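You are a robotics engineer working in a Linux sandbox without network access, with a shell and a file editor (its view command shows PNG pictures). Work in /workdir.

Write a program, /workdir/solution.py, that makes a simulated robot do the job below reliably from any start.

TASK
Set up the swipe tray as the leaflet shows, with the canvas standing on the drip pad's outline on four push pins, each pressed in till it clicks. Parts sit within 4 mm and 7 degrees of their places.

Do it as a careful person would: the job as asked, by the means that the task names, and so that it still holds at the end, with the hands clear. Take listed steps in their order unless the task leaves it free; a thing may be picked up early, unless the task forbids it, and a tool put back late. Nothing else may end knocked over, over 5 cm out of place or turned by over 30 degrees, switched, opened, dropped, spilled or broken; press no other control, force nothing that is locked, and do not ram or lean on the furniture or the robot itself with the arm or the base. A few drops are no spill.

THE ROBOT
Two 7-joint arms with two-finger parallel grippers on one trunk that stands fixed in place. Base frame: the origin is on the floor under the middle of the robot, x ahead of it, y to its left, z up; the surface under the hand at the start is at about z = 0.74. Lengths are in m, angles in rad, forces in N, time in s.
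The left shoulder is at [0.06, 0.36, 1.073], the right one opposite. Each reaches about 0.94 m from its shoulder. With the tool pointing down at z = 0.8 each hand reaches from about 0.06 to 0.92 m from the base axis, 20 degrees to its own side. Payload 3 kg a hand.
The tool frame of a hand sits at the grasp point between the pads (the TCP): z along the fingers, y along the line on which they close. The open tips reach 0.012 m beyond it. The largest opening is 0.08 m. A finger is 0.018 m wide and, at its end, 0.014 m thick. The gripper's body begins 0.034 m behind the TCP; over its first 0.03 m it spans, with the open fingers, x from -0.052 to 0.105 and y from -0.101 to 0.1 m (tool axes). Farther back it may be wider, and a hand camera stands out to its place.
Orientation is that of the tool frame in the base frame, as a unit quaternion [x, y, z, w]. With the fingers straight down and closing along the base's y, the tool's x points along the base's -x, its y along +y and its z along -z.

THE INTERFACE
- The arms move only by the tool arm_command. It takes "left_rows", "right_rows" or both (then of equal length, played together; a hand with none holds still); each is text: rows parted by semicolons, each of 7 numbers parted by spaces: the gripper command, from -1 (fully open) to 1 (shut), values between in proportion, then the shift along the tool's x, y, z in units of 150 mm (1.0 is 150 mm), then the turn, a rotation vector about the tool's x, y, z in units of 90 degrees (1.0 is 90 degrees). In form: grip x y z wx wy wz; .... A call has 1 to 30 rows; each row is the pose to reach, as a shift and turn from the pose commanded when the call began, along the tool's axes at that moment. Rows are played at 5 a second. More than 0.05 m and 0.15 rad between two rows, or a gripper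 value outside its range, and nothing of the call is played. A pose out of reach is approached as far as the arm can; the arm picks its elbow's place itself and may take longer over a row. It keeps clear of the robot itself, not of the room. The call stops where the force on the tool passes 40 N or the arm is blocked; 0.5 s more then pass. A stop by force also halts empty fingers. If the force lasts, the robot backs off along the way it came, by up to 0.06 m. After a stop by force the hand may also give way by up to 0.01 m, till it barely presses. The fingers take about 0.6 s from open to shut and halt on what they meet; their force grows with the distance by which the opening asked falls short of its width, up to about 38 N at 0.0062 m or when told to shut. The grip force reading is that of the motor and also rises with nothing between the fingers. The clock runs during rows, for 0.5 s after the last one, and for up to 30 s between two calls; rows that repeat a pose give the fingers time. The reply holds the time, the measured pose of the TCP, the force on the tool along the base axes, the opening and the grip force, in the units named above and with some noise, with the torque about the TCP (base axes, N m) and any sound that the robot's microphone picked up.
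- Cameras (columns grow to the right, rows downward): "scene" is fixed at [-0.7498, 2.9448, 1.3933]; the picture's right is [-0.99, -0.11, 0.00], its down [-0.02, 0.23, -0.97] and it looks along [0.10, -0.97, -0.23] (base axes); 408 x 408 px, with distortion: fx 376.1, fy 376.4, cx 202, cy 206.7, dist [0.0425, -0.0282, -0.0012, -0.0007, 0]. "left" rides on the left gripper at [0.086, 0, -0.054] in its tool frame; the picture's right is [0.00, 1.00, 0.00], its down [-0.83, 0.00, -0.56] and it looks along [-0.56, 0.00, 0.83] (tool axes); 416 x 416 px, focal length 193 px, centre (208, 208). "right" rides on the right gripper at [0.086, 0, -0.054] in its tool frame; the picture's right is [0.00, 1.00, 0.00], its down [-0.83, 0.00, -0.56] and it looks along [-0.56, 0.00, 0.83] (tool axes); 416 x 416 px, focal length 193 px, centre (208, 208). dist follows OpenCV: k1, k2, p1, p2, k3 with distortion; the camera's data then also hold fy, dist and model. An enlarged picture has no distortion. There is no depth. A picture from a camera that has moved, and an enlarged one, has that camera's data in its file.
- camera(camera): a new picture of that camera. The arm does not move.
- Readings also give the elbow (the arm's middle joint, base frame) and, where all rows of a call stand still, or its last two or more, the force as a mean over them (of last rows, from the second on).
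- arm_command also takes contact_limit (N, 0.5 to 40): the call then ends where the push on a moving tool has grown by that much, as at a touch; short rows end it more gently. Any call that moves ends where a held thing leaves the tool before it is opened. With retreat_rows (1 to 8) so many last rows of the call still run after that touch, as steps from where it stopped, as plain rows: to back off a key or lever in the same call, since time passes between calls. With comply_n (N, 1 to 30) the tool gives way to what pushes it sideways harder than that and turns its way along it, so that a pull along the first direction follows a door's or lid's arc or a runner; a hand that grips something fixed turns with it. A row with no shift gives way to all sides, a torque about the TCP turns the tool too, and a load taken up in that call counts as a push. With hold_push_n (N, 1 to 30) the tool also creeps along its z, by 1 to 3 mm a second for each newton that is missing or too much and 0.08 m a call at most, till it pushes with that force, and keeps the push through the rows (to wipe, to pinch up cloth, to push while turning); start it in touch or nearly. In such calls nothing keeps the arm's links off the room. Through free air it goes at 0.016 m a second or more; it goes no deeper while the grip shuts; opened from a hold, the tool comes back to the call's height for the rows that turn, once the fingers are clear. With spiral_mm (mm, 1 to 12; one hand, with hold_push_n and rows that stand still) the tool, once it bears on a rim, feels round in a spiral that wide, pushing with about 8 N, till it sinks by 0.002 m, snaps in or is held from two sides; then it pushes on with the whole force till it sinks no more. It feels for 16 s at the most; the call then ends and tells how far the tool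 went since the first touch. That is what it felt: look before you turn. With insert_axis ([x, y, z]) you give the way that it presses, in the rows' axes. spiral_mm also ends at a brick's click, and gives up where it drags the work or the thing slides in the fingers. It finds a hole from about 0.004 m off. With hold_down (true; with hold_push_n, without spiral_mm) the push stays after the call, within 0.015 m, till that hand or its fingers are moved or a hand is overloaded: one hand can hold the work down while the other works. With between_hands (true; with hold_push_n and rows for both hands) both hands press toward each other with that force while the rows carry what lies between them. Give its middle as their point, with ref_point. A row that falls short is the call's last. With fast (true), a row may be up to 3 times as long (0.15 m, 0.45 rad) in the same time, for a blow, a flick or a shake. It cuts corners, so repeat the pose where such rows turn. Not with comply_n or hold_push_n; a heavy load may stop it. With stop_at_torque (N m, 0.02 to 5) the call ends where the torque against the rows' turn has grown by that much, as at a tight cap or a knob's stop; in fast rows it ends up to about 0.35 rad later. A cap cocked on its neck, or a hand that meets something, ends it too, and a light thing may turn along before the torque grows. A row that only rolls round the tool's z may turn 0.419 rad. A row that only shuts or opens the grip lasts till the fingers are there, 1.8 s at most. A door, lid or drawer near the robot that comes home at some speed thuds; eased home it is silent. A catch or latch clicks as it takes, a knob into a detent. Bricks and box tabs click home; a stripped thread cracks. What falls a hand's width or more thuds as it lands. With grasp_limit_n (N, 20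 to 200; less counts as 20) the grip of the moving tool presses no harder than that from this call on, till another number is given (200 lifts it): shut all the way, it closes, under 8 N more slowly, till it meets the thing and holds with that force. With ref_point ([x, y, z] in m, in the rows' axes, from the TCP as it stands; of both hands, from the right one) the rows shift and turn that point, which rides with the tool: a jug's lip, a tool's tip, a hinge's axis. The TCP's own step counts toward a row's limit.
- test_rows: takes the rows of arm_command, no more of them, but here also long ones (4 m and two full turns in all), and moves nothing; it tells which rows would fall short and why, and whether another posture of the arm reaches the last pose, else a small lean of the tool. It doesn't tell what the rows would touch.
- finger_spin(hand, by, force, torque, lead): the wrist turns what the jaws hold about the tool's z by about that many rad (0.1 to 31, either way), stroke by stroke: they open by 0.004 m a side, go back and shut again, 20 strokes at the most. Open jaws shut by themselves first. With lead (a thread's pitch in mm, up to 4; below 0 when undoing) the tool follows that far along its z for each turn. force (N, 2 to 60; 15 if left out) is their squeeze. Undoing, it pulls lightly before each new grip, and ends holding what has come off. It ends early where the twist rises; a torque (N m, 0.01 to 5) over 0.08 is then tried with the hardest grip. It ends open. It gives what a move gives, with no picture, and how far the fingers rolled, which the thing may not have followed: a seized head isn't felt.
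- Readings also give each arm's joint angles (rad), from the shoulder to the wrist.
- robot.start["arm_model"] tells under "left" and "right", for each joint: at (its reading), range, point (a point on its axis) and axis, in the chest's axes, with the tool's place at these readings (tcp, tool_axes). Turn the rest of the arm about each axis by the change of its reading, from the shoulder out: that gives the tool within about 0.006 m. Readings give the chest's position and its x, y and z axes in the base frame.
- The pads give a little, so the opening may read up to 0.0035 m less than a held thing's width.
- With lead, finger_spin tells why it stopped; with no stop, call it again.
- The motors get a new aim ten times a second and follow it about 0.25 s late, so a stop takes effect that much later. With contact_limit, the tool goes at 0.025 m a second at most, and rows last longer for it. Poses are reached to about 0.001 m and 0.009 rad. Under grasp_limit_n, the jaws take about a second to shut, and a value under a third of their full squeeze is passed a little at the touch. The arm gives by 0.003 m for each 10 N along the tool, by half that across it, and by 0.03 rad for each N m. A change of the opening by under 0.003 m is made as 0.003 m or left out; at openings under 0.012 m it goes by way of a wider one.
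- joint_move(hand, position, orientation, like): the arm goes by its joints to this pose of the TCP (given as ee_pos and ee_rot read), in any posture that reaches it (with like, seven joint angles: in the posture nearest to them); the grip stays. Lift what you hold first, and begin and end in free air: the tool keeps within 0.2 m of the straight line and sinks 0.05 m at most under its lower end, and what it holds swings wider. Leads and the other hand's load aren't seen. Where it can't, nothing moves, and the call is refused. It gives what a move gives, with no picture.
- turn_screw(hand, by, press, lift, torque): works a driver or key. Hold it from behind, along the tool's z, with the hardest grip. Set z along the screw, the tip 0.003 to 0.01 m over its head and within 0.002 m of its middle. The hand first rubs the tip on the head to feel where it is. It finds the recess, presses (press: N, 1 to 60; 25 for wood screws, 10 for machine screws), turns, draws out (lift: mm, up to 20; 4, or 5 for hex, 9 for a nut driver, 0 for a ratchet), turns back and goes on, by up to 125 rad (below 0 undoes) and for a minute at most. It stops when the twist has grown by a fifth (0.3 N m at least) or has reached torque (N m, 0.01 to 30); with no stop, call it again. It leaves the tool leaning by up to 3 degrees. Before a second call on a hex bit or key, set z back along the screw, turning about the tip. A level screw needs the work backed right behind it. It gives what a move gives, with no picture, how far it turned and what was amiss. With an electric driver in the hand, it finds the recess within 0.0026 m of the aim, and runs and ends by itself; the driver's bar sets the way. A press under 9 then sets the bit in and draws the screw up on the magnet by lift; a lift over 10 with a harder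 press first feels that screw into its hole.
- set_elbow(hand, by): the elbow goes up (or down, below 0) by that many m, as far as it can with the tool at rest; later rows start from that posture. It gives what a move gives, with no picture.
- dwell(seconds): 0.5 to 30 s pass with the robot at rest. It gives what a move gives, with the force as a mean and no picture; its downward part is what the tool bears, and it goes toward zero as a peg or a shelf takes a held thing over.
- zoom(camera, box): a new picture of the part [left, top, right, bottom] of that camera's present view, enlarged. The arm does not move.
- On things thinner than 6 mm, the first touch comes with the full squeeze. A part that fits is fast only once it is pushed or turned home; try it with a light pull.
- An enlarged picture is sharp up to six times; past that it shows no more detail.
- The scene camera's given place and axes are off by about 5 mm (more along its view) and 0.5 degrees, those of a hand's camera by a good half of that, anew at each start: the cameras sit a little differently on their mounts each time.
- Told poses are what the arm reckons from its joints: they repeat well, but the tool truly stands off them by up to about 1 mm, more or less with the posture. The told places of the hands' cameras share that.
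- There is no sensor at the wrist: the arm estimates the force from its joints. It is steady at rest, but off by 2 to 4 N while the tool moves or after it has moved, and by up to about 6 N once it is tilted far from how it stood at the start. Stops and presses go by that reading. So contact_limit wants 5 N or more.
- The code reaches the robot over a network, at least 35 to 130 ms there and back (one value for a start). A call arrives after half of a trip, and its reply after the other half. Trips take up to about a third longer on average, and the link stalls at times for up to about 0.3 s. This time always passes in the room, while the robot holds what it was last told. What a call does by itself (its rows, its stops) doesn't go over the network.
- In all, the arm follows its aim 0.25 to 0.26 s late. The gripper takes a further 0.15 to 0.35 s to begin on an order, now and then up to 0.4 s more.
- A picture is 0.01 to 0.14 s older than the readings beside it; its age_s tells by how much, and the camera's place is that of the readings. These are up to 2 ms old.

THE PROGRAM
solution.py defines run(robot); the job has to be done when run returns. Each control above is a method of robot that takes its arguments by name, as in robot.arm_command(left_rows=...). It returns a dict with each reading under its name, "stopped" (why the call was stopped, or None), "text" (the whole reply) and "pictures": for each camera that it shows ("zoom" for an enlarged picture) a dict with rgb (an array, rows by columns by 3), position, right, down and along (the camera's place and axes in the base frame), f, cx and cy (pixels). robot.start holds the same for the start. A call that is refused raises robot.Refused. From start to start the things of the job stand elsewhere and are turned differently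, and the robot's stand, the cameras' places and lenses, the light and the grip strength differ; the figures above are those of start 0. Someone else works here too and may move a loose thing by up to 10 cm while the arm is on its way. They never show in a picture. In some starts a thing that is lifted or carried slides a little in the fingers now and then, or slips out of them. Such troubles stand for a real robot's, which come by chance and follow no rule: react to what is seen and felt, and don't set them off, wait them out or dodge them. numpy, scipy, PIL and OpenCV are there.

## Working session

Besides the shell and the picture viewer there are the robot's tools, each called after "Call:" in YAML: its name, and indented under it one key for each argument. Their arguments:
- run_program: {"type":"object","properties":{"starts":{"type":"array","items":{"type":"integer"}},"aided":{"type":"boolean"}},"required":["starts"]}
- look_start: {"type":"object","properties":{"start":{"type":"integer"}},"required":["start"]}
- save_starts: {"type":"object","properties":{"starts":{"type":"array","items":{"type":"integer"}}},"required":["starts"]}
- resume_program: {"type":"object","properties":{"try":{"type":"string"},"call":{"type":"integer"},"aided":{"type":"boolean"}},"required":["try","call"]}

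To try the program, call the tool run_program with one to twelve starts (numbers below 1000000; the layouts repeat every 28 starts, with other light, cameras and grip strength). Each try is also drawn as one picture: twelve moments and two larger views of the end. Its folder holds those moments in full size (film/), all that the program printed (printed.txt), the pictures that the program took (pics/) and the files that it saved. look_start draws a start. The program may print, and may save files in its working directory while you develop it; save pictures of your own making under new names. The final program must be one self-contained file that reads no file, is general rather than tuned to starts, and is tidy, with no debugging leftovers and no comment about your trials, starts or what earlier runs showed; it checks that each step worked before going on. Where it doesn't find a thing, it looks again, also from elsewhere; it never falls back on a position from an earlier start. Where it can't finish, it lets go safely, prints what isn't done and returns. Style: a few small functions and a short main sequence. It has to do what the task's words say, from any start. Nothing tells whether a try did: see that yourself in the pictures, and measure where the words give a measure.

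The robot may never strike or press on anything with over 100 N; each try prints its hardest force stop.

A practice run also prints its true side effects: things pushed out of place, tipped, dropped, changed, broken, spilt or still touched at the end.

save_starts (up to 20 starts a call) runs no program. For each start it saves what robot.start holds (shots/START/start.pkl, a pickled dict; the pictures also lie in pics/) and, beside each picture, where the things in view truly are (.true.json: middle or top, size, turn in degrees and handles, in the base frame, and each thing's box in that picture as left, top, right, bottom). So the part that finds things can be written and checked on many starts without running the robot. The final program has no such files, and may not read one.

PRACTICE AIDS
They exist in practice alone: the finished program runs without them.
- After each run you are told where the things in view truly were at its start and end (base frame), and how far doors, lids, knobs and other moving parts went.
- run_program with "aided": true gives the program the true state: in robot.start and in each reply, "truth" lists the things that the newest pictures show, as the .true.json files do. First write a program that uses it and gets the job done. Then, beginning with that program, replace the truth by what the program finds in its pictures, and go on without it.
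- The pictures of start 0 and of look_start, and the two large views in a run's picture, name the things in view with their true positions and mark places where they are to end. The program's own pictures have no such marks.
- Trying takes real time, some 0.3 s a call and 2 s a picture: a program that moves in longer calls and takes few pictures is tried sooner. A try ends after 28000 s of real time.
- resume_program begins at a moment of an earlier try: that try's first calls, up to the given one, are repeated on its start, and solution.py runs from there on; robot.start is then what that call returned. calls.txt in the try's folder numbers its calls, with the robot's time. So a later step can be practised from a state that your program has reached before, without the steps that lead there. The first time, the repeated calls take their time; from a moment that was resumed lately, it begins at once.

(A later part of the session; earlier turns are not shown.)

```bash
cd /workdir && cat dev/p7_handle.py
```

```text
# ---------------------------------------------------------------- looking closely

def squared(frame, across):
    """A round part's frame, spun so that its y axis lies as near as it can to across."""
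    axis = frame[:3, 2]
    x = unit(np.cross(across if abs(axis @ across) < 0.9 else np.roll(across, 1), axis))
    return pose(frame[:3, 3], np.column_stack([x, np.cross(axis, x), axis]))


def close_views(scene, arms, point, radius, lean=28):
    """Two enlarged pictures of a place from different sides."""
    ground = scene.ground()
    options = grid(radius + np.array([0.14, 0.22]), range(-150, 181, 30), lean + np.array([-13, 0, 12]))
    for arm in arms:
        goals = np.array([arm.aimed(point, *option) for option in options])
        eyes = (goals @ arm.camera)[:, :3, 3]
        free = ground.clears(carried(goals, np.concatenate(hand_points(0.08))), 16, 0.02)
        hidden = ~ground.clears(np.linspace(point, eyes, 40, axis=1)[:, 8:], 2, 0)
        postures, costs = arm.postures(goals, ground)
        costs = np.where(free, costs + 8 * options[:, 0] + np.abs(options[:, 2] - lean) / 40 + 20 * hidden, np.inf)
        costs += np.random.default_rng(len(scene.empty)).random(len(costs)) * min(0.3 * len(scene.empty), 1.5)
        sights = unit(eyes - point)
        pairs = costs[:, None] + costs + 40 * np.maximum(sights @ sights.T - 0.75, 0)
        if np.isfinite(pairs.min()):
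            views = []
            for k in np.unravel_index(pairs.argmin(), pairs.shape):
                arm.travel(goals[k], postures[k], scene.use(arm))
                views.append(arm.zoom(point, radius))
            return views
    raise Trouble("there is no place to look from")


def wrong_side(frame, views):
    """Whether wood shows on the upper side of a canvas at this frame though that is its face, or the reverse."""
    bars = apply(frame, rectangle((-86.5, 86.5), (-61, 61), 8.5 * np.sign(frame[2, 2]))[0])
    return (np.nanmedian([wooden(view.colours(bars)) for view in views]) > 0.6) != (frame[2, 2] > 0)


def either_side(thing, views):
    """The frames at which to look for a part; the pinned canvas may also lie the other side up."""
    if thing.name != "canvas" or len(thing.model.tilts) == 1:
        return [thing.frame]
    sides = thing.frame, thing.frame @ pose(mm(0, 0, 23), turn(X, 180))
    return sorted(sides, key=lambda side: (wrong_side(side, views), -side[2, 2]))


def mistaken(scene, thing, frame, views):
    """Whether a fit is sunk into other things, or is a canvas's wrong side, another pot, or a pin in the canvas."""
    shell = apply(frame, thing.model.shell)
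    floor = views[0].screen.height(shell)
    if thing.name == "canvas":
        return wrong_side(frame, views) or shell[:, 2].min() < floor.min() - 0.006
    if thing.name in POTS:
        colours = min((view.colours(apply(frame, cube(4, 2) + 0.015 * Z)) for view in views), key=np.nanmean)
        tints = {name: np.nanmean(pot.tint(colours)) for name, pot in POTS.items()}
        return max(tints.values()) > 2 * tints[thing.name] + 0.1 or np.mean(shell[:, 2] < floor - 0.008) > 0.2
    return thing.name == "pin" and near(frame, scene.feet())


def flat_guesses(thing):
    """Frames from which to look for a part that rests on a flat."""
    if thing.model.radius < 0.04:
        return [pose(thing.place, attitude[:3, :3]) for attitude in (thing.frame, np.eye(4), *thing.model.attitudes)]
    return turned(thing.frame, grid((0, 180), (0, -3, 3, -6, 6, -9, 9, -12, 12)).sum(1))


def leaning_guesses(model, frame, views, step):
    """The likeliest frames for a part that leans, a few steps (mm) from a frame."""
    spins = grid(range(-4, 5), range(-4, 5), range(-2, 3)) * 0.002 * step / model.radius
    frames = [nudged(frame, np.r_[0, 0, 0, spin]) for spin in spins]
    return search(model, frames, cube(step, 3), views, 0.00085 * step)[:20]


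def pins_shown(scene, frame, views):
    """How much green shows where a canvas at this frame would have its pins."""
    return np.nansum([green(view.colours(apply(frame, mm(*hole, 28) + cube(3, 1))))
                      for hole in scene.pinned for view in views])


def measure(scene, thing, views):
    """Find a part in the views, on a seat that is near its supposed place or else round there; tells whether it was."""
    model = thing.model
    homes = [scene.board.frame @ home for home in (*model.perches, *model.seats)]
    fits = [settle(model, home, views) for home in homes if near(home, [thing.place])]
    frame, agreement = best_of([(thing.frame, 0), *fits])
    if agreement < 0.45:
        frame, agreement = best_of([(frame, agreement), locate(model, flat_guesses(thing), cube(3, 5, 2), views)])
        if agreement < 0.52 or thing.name == "canvas" and angle(frame[:3, 2], Z) % 177 > 3:
            for step in (6, 2.5):
                guesses = leaning_guesses(model, thing.frame if step > 3 else frame, views, step)
                frame, agreement = best_of([(frame, agreement), locate(model, guesses, cube(step / 2, 5, 2), views)])
        if model in (CARD, STYLUS):
            rivals = [locate(model, [frame @ pose(axes=turn(X, by))], cube(3, 3), views) for by in (90, 180, 270)]
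            frame, agreement = best_of([(frame, agreement), *rivals])
    note('inspect', thing.name, frame, agreement, frame[:3, 3] - thing.place, [round(float(a), 2) for f, a in fits], views=views, model=model, truth=(thing.name, frame, thing.frame))
    if agreement < 0.45 or mistaken(scene, thing, frame, views):
        return False
    if model.round:
        frame = squared(frame, unit(np.cross(Z, frame[:3, 2])) if angle(frame[:3, 2], Z) % 175 > 5 else Y)
    elif thing.name == "canvas":
        frame = max(frame, frame @ pose(axes=turn(Z, 180)), key=lambda either: pins_shown(scene, either, views))
    thing.frame = frame
    return True


def inspect(scene, thing):
    """Measure a part, and the pins close to it, from near by."""
    radius, scene.focus = thing.model.radius, thing
    views = close_views(scene, scene.arms_for(thing), thing.place, radius + 0.035)
    for view in views:
        view.screen = scene.floor([other for other in scene.set if other is not thing])
    for thing.frame in either_side(thing, views):
        if measure(scene, thing, views):
            break
    else:
        scene.empty.append(thing.place)
        raise Trouble(f"the {thing.name} is not where it was")
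    for other in scene.named("pin"):
        shown = not np.isnan([view.colours(other.place + cube(12, 1)) for view in views]).any()
        if shown and other is not thing and not scene.holder(other):
            measure(scene, other, views)
    return views


def confirm(model, frame, view, least=0.33):
    """Make sure by one picture that something has not been moved; gives the shift by which it shows off."""
    found, agreement = refit(model, frame, view, (3, 2, 1.5) + FINE)
    note('confirm', found, agreement, found[:3, 3] - frame[:3, 3], views=[view], model=model)
    if agreement < least or np.linalg.norm(found[:3, 3] - frame[:3, 3]) > 0.004:
        raise Trouble("something has been moved")
    return found[:3, 3] - frame[:3, 3]


def swung_fits(arm, views):
    """Fits of the held part that allow for its having slid and swung in the fingers."""
    slides = mm(*grid(range(-21, 22, 3), (-3, 0, 3), range(-12, 19, 3))) @ arm.tool[:3, :3].T
    for roll in (0, -8, 8):
        spins = np.r_[grid((roll,), (0, -4, 4, *range(-48, 49, 8)), (0,)), grid((roll,), (0,), range(-40, 41, 8))]
        frames = [arm.tool @ twist(np.r_[0, 0, 0, np.radians(spin)]) @ arm.hold for spin in spins]
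        yield locate(arm.held.model, frames, slides, views, STIFF / 30)


def weigh_up(arm, views):
    """Check how the part lies in the fingers, in these views and the hand's own; tells whether it has slid."""
    thing, model, old = arm.held, arm.held.model, arm.held.frame
    views = [arm.zoom(thing.place, model.radius + 0.012), *views]
    frame, agreement = fit(model, old, views, FINE if len(views) == 1 else COARSE[2:] + FINE, STIFF)
    if agreement < 0.5:
        frame, agreement = best_of([(frame, agreement), fit(model, old, views, COARSE + FINE, STIFF / 8)])
    first = agreement
    if agreement < 0.5 and (len(views) > 1 or model.radius < 0.04):
        frame, agreement = best_of([(frame, agreement + 0.12), *swung_fits(arm, views)])
    note('in hand', thing.name, inverse(arm.tool) @ frame, first, agreement, apply(inverse(arm.tool), frame[:3, 3]) - arm.hold[:3, 3], angle(old[:3, 2], frame[:3, 2]), arm.width, views=views, model=model, frame=frame, truth=(thing.name, frame, old))
    if agreement < 0.4:
        return False
    if model.round:
        old, frame = (squared(either, arm.tool[:3, 1]) for either in (old, frame))
    arm.take(thing, frame if apart(old, frame, 0.002, 0.12 / model.radius) else midway(old, frame))
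    return apart(old, thing.frame, 0.005, 5)


# ---------------------------------------------------------------- picking and placing

HOVER = 0.055 * Z


def set_down(scene, arm, goal):
    """Lower the held part to its goal; where it meets a rim, try a little to each side."""
    tool = goal @ inverse(arm.hold)
    for aside in mm((0, 0, 0), (2.5, 0, 0), (-2.5, 0, 0), (0, 2.5, 0), (0, -2.5, 0)):
        arm.move(shifted(tool, aside + (arm.tool[2, 3] - tool[2, 3]) * Z))
        arm.move(shifted(tool, aside), contact_limit=7)
        note('down', aside, arm.tool[:3, 3] - tool[:3, 3], arm.force / 1000)
        if arm.tool[2, 3] < tool[2, 3] + 0.0045:
            return
        arm.move(shifted(arm.tool, 0.006 * Z))
    raise Trouble(f"the {arm.held.name} has met something on its way down")


def lay_down(scene, arm, goal):
    """Lower the held part until it is at its goal or touches something."""
    arm.move(goal @ inverse(arm.hold), contact_limit=7)


class Seat:
    """Where a part may be put: its frames on a base, how far the hand may lean there, and how it goes in."""

    def __init__(self, base, model, frames, lean=70, put=set_down):
        self.base, self.lean, self.put = base, lean, put
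        self.frames = (np.reshape(frames, (-1, 1, 4, 4)) @ model.spins).reshape(-1, 4, 4)

    @property
    def goals(self):
        return self.base.frame @ self.frames

    def bears(self, thing, metres=0.0055, degrees=6):
        """Whether the part sits here."""
        off = inverse(thing.frame) @ self.goals
        cosines = off[:, 2, 2] if thing.model.round else np.trace(off[:, :3, :3], axis1=1, axis2=2) / 2 - 0.5
        near = (np.linalg.norm(off[:, :2, 3], axis=1) < metres) & (np.abs(off[:, 2, 3]) < 0.003)
        return np.any(near & (cosines > np.cos(np.radians(degrees))))


def leaning(tools):
    """How far each tool pose leans from straight down (degrees), and what that costs."""
    leans, rolls = np.degrees(np.arccos(np.clip(-tools[..., 2, 2], -1, 1))), np.abs(tools[..., 2, 1])
    return leans, np.where(rolls < 0.3, (leans / 40) ** 2 + 3 * rolls, np.inf)


def appraise(arm, ground, tools, widths, lean=70, efforts=0):
    """For tool poses round a part: the cost (endless where it won't do), the posture and the fingers' margin."""
    leans, costs = leaning(tools)
    costs = np.where(leans < lean, costs + efforts, np.inf)
    room, postures = np.zeros(len(tools), int), np.zeros((len(tools), 7))
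    possible = np.isfinite(costs)
    room[possible] = ground.room(tools[possible], np.broadcast_to(widths, len(tools))[possible])
    costs = np.where(room > 0, costs + 3 / np.maximum(room, 1), np.inf)
    order = np.argsort(costs)[:np.isfinite(costs).sum()]
    total = np.full(len(tools), np.inf)
    for first in range(0, len(order), 100):
        batch = order[first:first + 100]
        if first and total.min() < costs[batch[0]] + 0.5:
            break
        postures[batch], strain = arm.postures(tools[batch], ground)
        total[batch] = costs[batch] + strain
    return total, postures, room


def plan(scene, arm, thing, seat, allowed):
    """The cheapest allowed grasp that also lets the part be put on the seat: cost, pose, posture, width, margin."""
    model, goals, ground, others = thing.model, seat.goals, scene.ground(), scene.around(thing)
    leans, ahead = leaning(goals[::len(goals) // 300 * 2 + 1, None] @ model.grasps[allowed])
    ahead = np.where(leans < seat.lean, ahead, np.inf).min(0)
    which = np.tile(np.flatnonzero(allowed), len(model.spins))
    ahead = np.tile(ahead, len(model.spins))
    tools = (thing.frame @ model.spins[:, None] @ model.grasps[allowed]).reshape(-1, 4, 4)
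    efforts = model.efforts[which] + ahead
    for tool in scene.spurned:
        efforts = efforts + 3 * (np.abs(tools - tool) * [1, 1, 1, 40] < 0.25).all((1, 2))
    best = (np.inf,)
    for _ in range(12):
        costs, postures, room = appraise(arm, ground, tools, model.widths[which], efforts=efforts)
        for k in np.argsort(costs)[:6]:
            if costs[k] + 0.5 >= best[0]:
                return best
            grasp, width = model.grasps[which[k]], model.widths[which[k]]
            cost = costs[k] - ahead[k] + appraise(arm, others, goals @ grasp, width, seat.lean)[0].min()
            best = min(best, (cost, tools[k], postures[k], width, room[k]), key=lambda option: option[0])
            efforts[which == which[k]] = np.inf
    return best


def pick(scene, arm, thing, tool, posture, width, room):
    model = thing.model
    scene.spurned.append(tool)
    scene.touched = True
    arm.travel(shifted(tool, max(HOVER[2], model.radius) * Z), posture, scene.use(arm))
    arm.grip(opening_for(width, room))
    confirm(model, thing.frame, arm.zoom(thing.place, model.radius + 0.01))
    arm.reach(tool, max(0.003, model.radius / 15), contact_limit=10)
    arm.grip(0, grasp_limit_n=model.squeeze)
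    note('gripped', arm.side, thing.name, arm.tool, inverse(arm.tool) @ thing.frame, width, arm.width, room)
    if not max(0.002, width - 0.014) < arm.width < width + 0.004:
        raise Trouble(f"the fingers missed the {thing.name}")
    arm.take(thing, thing.frame)
    if model.round and thing.tilt < 10:
        work_loose(arm, scene.around(thing))


def work_loose(arm, ground):
    """Lift an upright part a little; as long as it sticks, twist it to and fro, as far as there is room."""
    slack = min(arm.force[2], 2)
    for _ in range(10):
        arm.play([shifted(arm.tool, 0.004 * Z)] * 2)
        note('lifted', arm.force / 1000, slack)
        if arm.force[2] > slack - 7:
            return
        for degrees in (30, 20, 10):
            tools = np.array([arm.held.frame @ pose(axes=turn(Z, by)) @ inverse(arm.hold)
                              for by in degrees * np.sin(np.linspace(0, 2 * np.pi, 25))])
            if ground.room(tools, np.full(len(tools), arm.width)).all():
                arm.play(tools)
                break
    arm.held = None
    raise Trouble("a part is stuck")


def freest_way(thing, ground):
    """The level shift that takes a part to the most open ground without running it into anything."""
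    shifts = ring(1, 0, 16)[0][:, None] * mm(*range(0, 81, 5))[:, None]
    points = apply(thing.frame, thing.model.shell) + shifts[:, :, None]
    disc = np.concatenate([ring(radius, 0, 24)[0] for radius in (0.02, 0.05, 0.08, 0.11)])
    heights = ground.height(thing.place + disc + shifts[:, :, None], 8)
    overlap = np.maximum(ground.height(points) - points[..., 2], 0).mean(-1)
    costs = np.minimum(heights - ground.table, 0.06).mean(-1) + ground.height(points, 16).std(-1)
    costs += 20 * np.maximum.accumulate(overlap, 1) + np.maximum(ground.edge + 0.05 - points[..., 0].min(-1), 0)
    costs += 0.02 * np.linalg.norm(shifts, axis=-1)
    return shifts[:, 3:].reshape(-1, 3)[costs[:, 3:].argmin()]


def drag(scene, thing):
    """Press the shut fingers on a part that cannot be gripped where it lies, and draw it to a better place."""
    others, ground = scene.around(thing), scene.ground()
    way, spots = freest_way(thing, others), thing.place + cube(4 + 20 * thing.model.radius, 14, 0)
    spots[:, 2] = ground.height(spots, 4)
    spots = spots[spots[:, 2] > others.height(spots, 4)]
    tools = np.array([turned(pose(spot + 0.012 * Z, DOWN), range(0, 360, 30)) for spot in spots]).reshape(-1, 4, 4)
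    spots = tools[:, :3, 3]
    efforts = 60 * np.linalg.norm((spots - thing.place)[:, :2], axis=1) + 300 * (ground.height(spots, 8) - spots[:, 2] + 0.012)
    efforts += 10 * (others.room(pose(way / 2) @ tools, np.zeros(len(tools))) == 0)
    for arm in scene.arms_for(thing):
        costs, postures, _ = appraise(arm, others, tools, 0, efforts=efforts)
        if np.isfinite(costs).any():
            tool, scene.touched = tools[costs.argmin()], True
            arm.travel(shifted(tool, HOVER), postures[costs.argmin()], scene.use(arm))
            arm.grip(0, grasp_limit_n=200)
            arm.move(shifted(tool, -0.004 * Z), contact_limit=5)
            note('drag', thing.name, thing.frame, tool, way, arm.tool, arm.force / 1000)
            arm.move(shifted(arm.tool, way), step=0.003, hold_push_n=6)
            note('dragged', arm.tool, arm.force / 1000)
            thing.frame = shifted(thing.frame, arm.tool[:3, 3] - tool[:3, 3])
            arm.reach(shifted(arm.tool, HOVER))
            return arm.grip(0.08)
    raise Trouble(f"the {thing.name} cannot be got at")


def deliver(scene, arm, seat):
    """Carry the held part to a seat, put it in and let go."""
    thing, doubted = arm.held, False
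    for _ in range(5):
        ground = scene.use(arm)
        tools = seat.goals @ inverse(arm.hold)
        costs, postures, room = appraise(arm, ground, tools, arm.width + 0.002, seat.lean)
        best = costs.argmin()
        if not np.isfinite(costs[best]):
            raise Trouble(f"the {thing.name} cannot be put down as it is held")
        arm.carry(tools[best], postures[best], ground)
        views = oversee(scene, arm)
        if views is None and not doubted:
            follow_board(scene)
            doubted = True
        elif not weigh_up(arm, views or []):
            goal = squared(seat.goals[best], thing.frame[:3, 1]) if thing.model.round else seat.goals[best]
            arm.move(arm.hovering(goal @ inverse(arm.hold), ground), contact_limit=9)
            note('over', goal, arm.tool, room[best])
            seat.put(scene, arm, goal)
            arm.held, scene.focus, scene.spurned = None, thing, scene.spurned[:-1]
            arm.grip(opening_for(arm.width + 0.002, room[best]))
            return arm.reach(shifted(arm.tool, HOVER))
    raise Trouble(f"the {thing.name} does not keep still")


def rests(scene, thing, tilt, seat=None):
    """Free places for a part at a tilt, away from the table's edge; given a seat, those best for lifting it on."""
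    model, ground = thing.model, scene.around(thing)
    spots = [*[(x, y, BOARD_TOP) for x in (-55, 0, 55, 110) for y in (-355, -300, -245, 245, 300, 355)],
             *[(x, y, 0) for x in (-40, 40) for y in (-60, 0, 60)]]
    disc = np.concatenate([ring(part * (model.radius + 0.012), 0.002, 40)[0] for part in (0, 0.3, 0.6, 1)])
    spots = [spot for spot in spots if ground.clears(scene.at(*spot) + disc, 8, 0)]
    spots = sorted(spots, key=lambda spot: np.linalg.norm(scene.at(*spot) - thing.place) + 0.1 * (spot[0] < -50))
    frames = np.array([shifted(frame, mm(*spot)) for spot in spots[:5 if tilt else None]
                       for frame in model.resting(tilt, 30)]).reshape(-1, 4, 4)
    if seat and len(frames):
        grasps, width = model.pitched(50 if abs(tilt - 90) < 40 else 0)

        def cost(arm, goals):
            return appraise(arm, ground, (goals[:, None] @ grasps).reshape(-1, 4, 4), width)[0].min()

        arm = min(scene.arms_for(thing), key=lambda arm: cost(arm, seat.goals))
        costs = np.array([cost(arm, scene.board.frame @ frame @ model.spins) for frame in frames])
        frames = frames[costs < costs.min() + 0.7]
    return Seat(scene.board, model, frames, put=lay_down)


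def routes(scene, thing, seat=None):
    """The seat, then the rests by way of which a part can get there, each with the grasps that it allows."""
    model = thing.model
    if seat:
        yield seat, model.firm
    if thing.name != "canvas":
        if len(model.tilts) > 1:
            yield rests(scene, thing, model.tilts[0], seat), model.firm
        else:
            yield Seat(scene.board, model, turned(model.perches[0], (0, 180))), model.firm
        lying = min(model.tilts, key=lambda tilt: abs(tilt - 90))
        for tilt, onward in ((lying, seat), (lying, None), (lying + 20, None), (lying - 20, None)):
            yield rests(scene, thing, tilt, onward), np.full(len(model.firm), True)
        for tilt in (angle(scene.holder(thing).hold[:3, 2], -Z), 0) if scene.holder(thing) else ():
            yield rests(scene, thing, tilt), None


def lay_off(scene, arm, seat=None):
    """Put the held part on the seat, or else on the best rest that its hold allows."""
    ground = scene.ground()
    for goal, _ in routes(scene, arm.held, seat):
        if np.isfinite(appraise(arm, ground, goal.goals @ inverse(arm.hold), arm.width + 0.002, goal.lean)[0]).any():
            return deliver(scene, arm, goal)
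    raise Trouble(f"the {arm.held.name} cannot be put down as it is held")


def advance(scene, thing, seat, toll):
    """Move a part once: to its seat, or else to a rest on the way. Each detour costs the toll."""
    if not scene.holder(thing):
        best = (np.inf,)
        for rank, (goal, allowed) in enumerate(routes(scene, thing, seat)):
            for extra, arm in enumerate(scene.arms_for(thing)):
                if len(goal.frames) and rank * toll + extra + 3 < best[0]:
                    cost, *grasp = plan(scene, arm, thing, goal, allowed)
                    note('plan', thing.name, rank, arm.side, cost)
                    best = min(best, (cost + rank * toll + extra, arm, grasp, rank), key=lambda option: option[0])
            if best[0] < (rank + 1) * toll + 3:
                break
        if not np.isfinite(best[0]):
            scene.awkward.append(thing.place)
            if len(scene.awkward) < 16 and all(near(other.frame, scene.awkward) for other in scene.named(thing.name)):
                return drag(scene, thing)
            raise Trouble(f"the {thing.name} cannot be gripped where it lies")
        pick(scene, best[1], thing, *best[2])
    lay_off(scene, scene.holder(thing), seat)


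def install(scene, thing, seat, **tolerance):
    """Move a part until it is seen to sit on its seat."""
    for moves in range(1, 7):
        if not scene.holder(thing):
            inspect(scene, thing)
            if seat.bears(thing, **tolerance):
                return
        advance(scene, thing, seat, 4 * moves)
        if thing not in scene.loose + scene.set:
            return
    raise Trouble(f"the {thing.name} does not come to sit")
```

```bash
cd /workdir && cat dev/p8_steps.py dev/p9_main.py dev/dbg.py dev/x_once.py dev/b.sh dev/rs.sh
```

```text
# ---------------------------------------------------------------- the pins

def lay_canvas(scene):
    """Have the canvas lie face down on the pad, which bears all its corners."""
    canvas = scene.find("canvas")
    seat = Seat(scene.board, canvas.model, turned(pose(mm(0, 0, 8.5)), (-90, 90)), lean=15)
    install(scene, canvas, seat, metres=0.012, degrees=8)
    return canvas


def push_till_click(arm, bottom):
    """Feel down toward a pose, push on firmly, and harder as long as no click is heard, then take the load off."""
    arm.clicked = False
    arm.move(bottom, step=0.002, contact_limit=12)
    note('feel', arm.tool[:3, 3] - bottom[:3, 3], arm.force / 1000)
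    for _ in range(18):
        if abs(arm.force[2]) > (24 if arm.clicked else 34) or arm.move(shifted(arm.tool, -0.0015 * Z)):
            break
        note('   push', arm.tool[2, 3], arm.force / 1000)
    for _ in range(3):
        if abs(arm.force[2]) > 5:
            arm.move(shifted(arm.tool, abs(arm.force[2]) * 0.00027 * Z))
    note('   eased', arm.tool[2, 3] - bottom[2, 3], arm.force / 1000, arm.clicked)
    return arm.clicked


def press_in(scene, arm, goal):
    """Press the held pin into its hole, trying round about if it does not sink; then it belongs to the canvas."""
    canvas = scene.focus = scene.find("canvas")
    mouth = goal @ pose(mm(0, 0, -11.5))
    arm.reach(shifted(goal @ inverse(arm.hold), 0.035 * Z))
    view = arm.zoom(mouth[:3, 3], 0.03)
    view.hide(apply(arm.held.frame, PIN.hull))
    home = shifted(goal @ inverse(arm.hold), confirm(HOLE, mouth, view, 0.6))
    for aside in (np.zeros(3), *ring(0.0017, 0, 6)[0]):
        arm.move(shifted(home, aside + 0.014 * Z))
        if push_till_click(arm, shifted(home, aside)) or arm.tool[2, 3] < home[2, 3] + 0.005:
            break
        arm.move(shifted(arm.tool, 0.005 * Z))
    else:
        raise Trouble("the pin does not find its hole")
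    hole = min(HOLES, key=lambda hole: np.linalg.norm(apply(canvas.frame, mm(*hole, 20)) - goal[:3, 3]))
    if not arm.clicked:
        scene.unclicked.append(hole)
    scene.loose.remove(arm.held)
    scene.pinned = tuple(sorted((*scene.pinned, hole)))
    canvas.model = canvas_model(scene.pinned)


def press_home(scene, canvas, hole):
    """Press once more, with the shut fingers, on a pin that has not clicked."""
    arm, top = scene.left, apply(canvas.frame, mm(*hole, 31.5 + 11))
    arm.go(turned(pose(top + 0.02 * Z, DOWN), range(0, 360, 30)), scene.use(arm))
    arm.grip(0, grasp_limit_n=200)
    if push_till_click(arm, shifted(arm.tool, -0.02 * Z)) or arm.tool[2, 3] < top[2] + 0.001:
        scene.unclicked.remove(hole)
    arm.reach(shifted(arm.tool, 0.05 * Z))


def pin_canvas(scene, count):
    """Press pins into the canvas until that many of them have clicked."""
    for _ in range(4):
        if len(scene.pinned) >= count and not scene.unclicked:
            return
        canvas = lay_canvas(scene)
        if scene.unclicked:
            press_home(scene, canvas, scene.unclicked[0])
        else:
            seats = [pose(mm(*hole, 20)) for hole in HOLES if hole not in scene.pinned]
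            pin = min(scene.named("pin") or [scene.find("pin")], key=lambda pin: (near(pin.frame, scene.awkward), pin.tilt))
            install(scene, pin, Seat(canvas, PIN, seats, lean=13, put=press_in))
    raise Trouble("a pin does not click")


# ---------------------------------------------------------------- turning the canvas over
# All these frames and moves are in the board's frame.

CANVAS_PLACES = turned(pose(mm(0, 0, 31.5), DOWN), (-90, 90))
THICKNESS_GRIP = pose(mm(35.5, -95.5, 31.5), np.column_stack([-X, Z, Y]))
TO_HANDOVER = pose(mm(0, 0, 220), turn(Y, 145)) @ pose(mm(0, 0, -31.5))


def tipped(degrees):
    """The move that tips the standing canvas up about the far rim of its +y pins."""
    pivot = mm(0, 97.5, 1.15)
    return pose(pivot * [1, 1, 0], turn(X, -degrees)) @ pose(-pivot)


def spatula_path():
    """Poses that lower the tipped canvas on the lower finger of the open hand and draw that out from under it."""
    path = []
    for degrees, pitch, along in np.linspace((15.8, 25, -3.5), (-0.5, 45, 6), 24):
        edge = apply(tipped(degrees), mm(35.5, -101.5, 23))
        axes = turn(X, -pitch) @ THICKNESS_GRIP[:3, :3]
        path.append(pose(edge - axes @ mm(0, -40, along), axes))
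    return np.array(path + [shifted(path[-1], mm(0, -8 * k, 6 * k)) for k in (0.5, 1, 2, 3)])


def nearest(frames, frame):
    return min(frames, key=lambda other: angle(other[:3, 0], frame[:3, 0]))


def hand_over(scene, canvas):
    """The left hand lifts the canvas, and the right one takes it across its thickness."""
    left, right, board = scene.left, scene.right, scene.board.frame
    seat = Seat(scene.board, canvas.model, nearest(TO_HANDOVER @ CANVAS_PLACES, inverse(board) @ canvas.frame))
    far_bar = apply(inverse(board) @ canvas.frame, canvas.model.grasps[:, :3, 3])[:, 1] > 0.06
    cost, *grasp = plan(scene, left, canvas, seat, far_bar)
    if not np.isfinite(cost):
        raise Trouble("the canvas cannot be handed over")
    pick(scene, left, canvas, *grasp)
    goal = seat.goals[0]
    left.go([goal @ inverse(left.hold)], scene.ground())
    weigh_up(left, oversee(scene, left) or [])
    take = canvas.frame @ inverse(goal) @ board @ TO_HANDOVER @ THICKNESS_GRIP
    right.grip(0.08)
    right.go([take @ pose(mm(0, 0, -80))], scene.floor(scene.loose + scene.set))
    right.reach(take, contact_limit=10)
    right.grip(0, grasp_limit_n=200)
    note('taken', right.width, left.force / 1000, right.force / 1000, right.posture / 1000)
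    if not 0.012 < right.width < 0.02:
        right.grip(0.08)
        right.move(right.tool @ pose(mm(0, 0, -80)))
        raise Trouble("the right hand missed the canvas")
    right.take(canvas, canvas.frame)
    left.held = None
    left.grip(0.045)
    left.reach(left.tool @ pose(mm(0, 0, -40)), metres=0.015)
    left.move(shifted(left.tool, mm(0, 40, 50)))


def stand_up(scene, canvas):
    """Roll the canvas face up in the right hand and let it down onto its pins."""
    right = scene.right
    for doubted in (False, True):
        right.go([scene.board.frame @ pose(mm(0, 0, 160)) @ THICKNESS_GRIP], scene.use(right))
        views = oversee(scene, right)
        if views or doubted:
            break
        follow_board(scene)
    weigh_up(right, views or [])
    board = scene.board.frame
    place = nearest(CANVAS_PLACES, inverse(board) @ canvas.frame)
    start = tipped(25) @ place @ inverse(right.hold)
    start[0, 3] = max(start[0, 3], THICKNESS_GRIP[0, 3])
    start, path = board @ start, board @ pose((start - THICKNESS_GRIP)[0, 3] * X) @ spatula_path()
    right.reach(shifted(start, 0.04 * Z))
    note('tipped', start, inverse(board @ tipped(25) @ THICKNESS_GRIP) @ start)
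    right.move(start, step=0.004)
    note('feet', right.force / 1000)
    right.held, canvas.frame = None, board @ place
    right.play([right.tool] * 12, np.linspace(0.019, 0.08, 12).tolist())
    for part in (path[:12], path[12:24], path[24:]):
        stopped = right.play(part)
        note('spatula', stopped, right.force / 1000, right.tool[:3, 3] - part[-1][:3, 3])
    right.reach(shifted(right.tool, 0.1 * Z))


def nudge(scene, canvas, goal):
    """Push the side of the standing canvas that sticks out most back to its line, with both open fingers."""
    sides = [goal @ pose(mm(0, 0, -5.5), turn(Z, yaw)) @ pose(mm(half, 0, 0))
             for yaw, half in ((0, 101.5), (90, 76), (180, 101.5), (270, 76))]
    outs = [apply(inverse(side) @ canvas.frame @ inverse(goal) @ side, mm((0, -50, 0), (0, 50, 0)))[:, 0].max()
            for side in sides]
    side, out = sides[np.argmax(outs)], max(outs)
    across = apply(inverse(side), canvas.place)[1]
    tools = np.array([side @ pose((out + 0.019, across, 0), turn(Z, yaw)) for yaw in (0, 180)])
    ground, scene.touched = scene.ground(), True
    for arm in scene.arms:
        costs, postures, _ = appraise(arm, ground, tools, 0.08)
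        if np.isfinite(costs.min()):
            tool, way = tools[costs.argmin()], -side[:3, 0]
            arm.travel(shifted(tool, 0.05 * Z), postures[costs.argmin()], scene.use(arm))
            arm.grip(0.08)
            arm.reach(tool, contact_limit=10)
            arm.move(shifted(tool, (out + 0.01) * way), step=0.003, contact_limit=10)
            arm.move(shifted(arm.tool, -0.006 * way))
            canvas.frame = shifted(canvas.frame, 0.7 * out * way)
            return arm.reach(shifted(arm.tool, 0.05 * Z))
    raise Trouble("the canvas cannot be pushed to its place")


def stand_canvas(scene):
    """Have the canvas stand face up on the pad's outline."""
    canvas, right = scene.find("canvas"), scene.right
    if canvas.tilt < 90 and not (right.held and abs(right.hold[1, 2]) > 0.9):
        hand_over(scene, lay_canvas(scene))
    if right.held:
        stand_up(scene, canvas)
    for pushes in range(10):
        views = [scene.mask(view) for view in inspect(scene, canvas)]
        frame, agreement = fit(BOARD, scene.board.frame, views, (3, 2, 1.5), LEVEL)
        note('outline', frame, agreement, frame[:3, 3] - scene.board.place, views=views, model=BOARD)
        if agreement < 0.45 or canvas.tilt < 90:
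            raise Trouble("the canvas and its outline are not seen as they should be")
        seat = Seat(Thing("pad", PAD, frame), canvas.model, CANVAS_PLACES)
        if seat.bears(canvas, 0.003 if canvas in scene.set else 0.0018 + 0.00015 * pushes, 2):
            return scene.finish(canvas)
        nudge(scene, canvas, nearest(seat.goals, canvas.frame))
    raise Trouble("the canvas does not come to its place")


# ---------------------------------------------------------------- the whole job

def put_in(scene, name):
    """Have a pot, the card or the stylus sit in its place on the tray."""
    thing = scene.find(name)
    install(scene, thing, Seat(scene.board, thing.model, thing.model.seats, lean=95), degrees=8)
    scene.finish(thing)


def get_ready(scene):
    scene.board.frame = spot_board(scene)
    find_leaflets(scene)
    scene.board.frame = midway(*[calibrate(scene, arm) for arm in scene.arms])
    find_leaflets(scene)
    survey(scene)


def free_hands(scene):
    for arm in scene.arms:
        if arm.held and arm.held.name != "canvas":
            lay_off(scene, arm)


def regroup(scene, thorough):
    """After a mishap: lift and free the hands, and look anew for the parts in question or else for all."""
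    for arm in scene.arms:
        with contextlib.suppress(Trouble):
            arm.read(arm.robot.dwell(seconds=0.5))
        if not arm.held and arm.opening < 0.002:
            arm.grip(min(arm.width + 0.012, 0.08))
        if arm.tool[2, 3] < scene.at(0, 0, 130)[2]:
            arm.move(shifted(arm.tool, HOVER))
    focus = scene.focus
    with contextlib.suppress(Trouble):
        free_hands(scene)
    scene.clutter = 0.13
    follow_board(scene)
    for thing in [focus, scene.left.dropped, scene.right.dropped, *scene.loose * thorough]:
        scene.lose(thing)
    survey(scene)
    free_hands(scene)


def withdraw(scene):
    """Set down whatever is still held, and take both hands away."""
    for arm in scene.arms:
        with contextlib.suppress(Trouble, arm.robot.Refused):
            if arm.held:
                arm.move(shifted(arm.tool, (scene.board.place - arm.tool[:3, 3]) * Z), contact_limit=7)
                arm.held = None
                arm.grip(min(arm.width + 0.015, 0.08))
                arm.move(shifted(arm.tool, HOVER))
        with contextlib.suppress(Trouble, arm.robot.Refused):
            scene.park(arm)


def persist(scene, step, *arguments):
    """Do a step, starting afresh after each mishap; tells whether it was done."""
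    for attempt in range(10):
        try:
            if attempt and step is not get_ready:
                regroup(scene, thorough=attempt % 3 == 0)
            step(scene, *arguments)
            return True
        except (Trouble, scene.left.robot.Refused) as trouble:
            print(f"Trying again: {trouble}.")
    return False


STEPS = {"finding the parts": (get_ready,),
         **{f"pressing in pin {count}": (pin_canvas, count) for count in range(1, len(HOLES) + 1)},
         "standing the canvas on its outline": (stand_canvas,),
         "checking the board's place": (follow_board,),
         **{f"setting the {name}": (put_in, name) for name in TRAY_PARTS}}


def work(scene):
    """Do the steps in their order, then go over them again until all is found in place; gives those not done."""
    names = list(STEPS)
    for _ in range(4):
        scene.touched = False
        for number, name in enumerate(names):
            if not persist(scene, *STEPS[name]):
                return names[number:]
        if not scene.touched:
            return []
        names = list(STEPS)[1:]
    return ["the last check"]


def run(robot):
    robot = Counted(robot)
    scene = Scene(robot)
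    undone = work(scene)
    withdraw(scene)
    print(f"Not done: {', '.join(undone)}." if undone else "The swipe tray is set up.")


# ---- debugging aids
import pickle, time
np.set_printoptions(precision=4, suppress=True, linewidth=200)
LOG = open('log.txt', 'w')
STORE = []
CALLS = [0]
TRUE = []
def against(name, *frames):
    if not TRUE or not TRUE[0]: return ''
    key = name.replace(' pot', ' paint pot'); c = [t for t in TRUE[0] if key in t['name'] and 'holder' not in t['name']]
    if not c: return 'unseen'
    mid = lambda f: apply(f, [0, 0, -0.005 * (name == 'pin')])
    TRUE[1:] = [frames]
    t = min(c, key=lambda t: np.linalg.norm(np.array(t['centre']) - mid(frames[0])))
    return 'ERR ' + ' '.join(str(np.round((mid(f) - t['centre']) * 1000, 1).tolist()) for f in frames) + ' tilt %s/' % t.get('tilt') + '/'.join('%.1f' % angle(f[:3, 2], Z) for f in frames)
def note(*args, views=(), model=None, frame=None, truth=None):
    if truth: args = (*args, against(*truth))
    out = []
    for a in args:
        if isinstance(a, np.ndarray) and a.shape == (4, 4):
            if frame is None: frame = a
            out.append('[%.1f %.1f %.1f | tilt %.1f dir %.1f yaw %.1f]' % (*(a[:3, 3] * 1000), angle(a[:3, 2], Z), np.degrees(np.arctan2(a[1, 2], a[0, 2])), heading(a)))
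        elif isinstance(a, np.ndarray): out.append(str(np.round(a * 1000, 1).tolist()))
        elif isinstance(a, float): out.append('%.4g' % a)
        else: out.append(str(a))
    tag = ''
    if views:
        tag = '#%d' % len(STORE)
        name = [k for k, v in {**globals(), **POTS}.items() if v is model and v is not None] or ([tuple(tuple(np.round(s.at[:2] * 1000, 1).tolist()) for s in model.solids[1:])] if model else [])
        STORE.append(dict(truth=TRUE[:1], frames=truth[1:] if truth else None, args=out, frame=frame, model=name[0] if name else None, views=[dict(vars(v), rgb=np.clip(v.rgb, 0, 255).astype(np.uint8), blurred={}, screen=None) for v in views]))
        pickle.dump(STORE[-1], open('v%03d.pkl' % (len(STORE) - 1), 'wb')); STORE[-1] = None
    print('c%d' % CALLS[0], *out, tag, file=LOG, flush=True)
class Counted:
    def __init__(self, robot): self.robot = robot; self.start = robot.start; self.Refused = robot.Refused; self.TRUTH = [robot.start.get('truth')]
    def __getattr__(self, name):
        def call(**k):
            CALLS[0] += 1
            try: r = getattr(self.robot, name)(**k)
            except self.Refused as e:
                note('   REFUSED', name, str(e)[:200]); raise
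            if r.get('truth') and r.get('pictures'): TRUE[:] = [r['truth']]
            extra = [l for l in r['text'].split('\n') if l and l != 'taken' and 'cx and cy' not in l and not l.startswith(('head pan', 'stops so', 'left', 'right', 'chest', 'time', 'pictures'))]
            if extra: note('   ', name, [e[:70] for e in extra])
            return r
        return call

def save_state(scene):
    things = scene.loose + scene.set
    state = dict(board=scene.board.frame, leaflets=[t.frame for t in scene.leaflets], loose=[(t.name, t.frame) for t in scene.loose], set=[(t.name, t.frame) for t in scene.set],
                 plain={k: getattr(scene, k) for k in ('pinned', 'unclicked', 'empty', 'spurned', 'awkward', 'lost_at', 'clutter', 'touched')},
                 arms=[dict({k: v for k, v in vars(a).items() if k not in ('robot', 'chain', 'held', 'dropped')}, dropped=None, chain=vars(a.chain), held=things.index(a.held) if a.held in things else None) for a in scene.arms])
    pickle.dump(state, open('s%04d.pkl' % CALLS[0], 'wb'))
def load_state(robot, state):
    scene = Scene.__new__(Scene); vars(scene).update(state['plain']); scene.focus = None; vars(scene).setdefault('awkward', []); vars(scene).setdefault('lost_at', {})
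    model = lambda n: {**POTS, 'card': CARD, 'stylus': STYLUS, 'pin': PIN}.get(n) or canvas_model(scene.pinned)
    scene.board = Thing('board', BOARD, state['board']); scene.leaflets = [Thing('leaflet', LEAFLET, f) for f in state['leaflets']]
    scene.loose, scene.set = [[Thing(n, model(n), f) for n, f in state[k]] for k in ('loose', 'set')]
    arms = []
    for d in state['arms']:
        a = Arm.__new__(Arm); vars(a).update(d); a.robot = robot; a.chain = Chain.__new__(Chain); vars(a.chain).update(d['chain'])
        a.held = None if d['held'] is None else (scene.loose + scene.set)[d['held']]; arms.append(a)
    scene.arms = scene.left, scene.right = arms
    return scene

def persist(scene, step, *arguments):
    for attempt in range(TRIES):
        try:
            if attempt and step is not get_ready:
                regroup(scene, thorough=attempt % 3 == 0)
            note('STEP', step.__name__, *arguments, attempt, time.process_time())
            save_state(scene)
            step(scene, *arguments)
            return True
        except (Trouble, scene.left.robot.Refused) as trouble:
            import traceback
            note('TROUBLE', trouble, ' < '.join('%s:%d' % (f.name, f.lineno) for f in traceback.extract_tb(trouble.__traceback__)[::-1]))
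    return False
TRIES = 8
#!/bin/sh
cd /workdir; cat dev/p[0-9]*.py dev/dbg.py "$@" > solution.py; python3 -m py_compile solution.py
#!/bin/sh
# rs.sh RUN CALL 'python statements using scene' : build a solution that resumes from a saved state
cd /workdir; python3 - "$@" <<'P'
import sys,glob,base64
run,call,code=sys.argv[1:4]
b=base64.b64encode(open(glob.glob(f'runs/{run}*')[0]+'/s%04d.pkl'%int(call),'rb').read())
open('/tmp/x_resume.py','w').write(f'''
def run(robot):
    import base64
    robot = Counted(robot); CALLS[0] = {call}
    scene = load_state(robot, pickle.loads(base64.b64decode({b!r})))
'''+''.join('    '+l+'\n' for l in code.split('\n')))
P
dev/b.sh dev/x_once.py /tmp/x_resume.py
```

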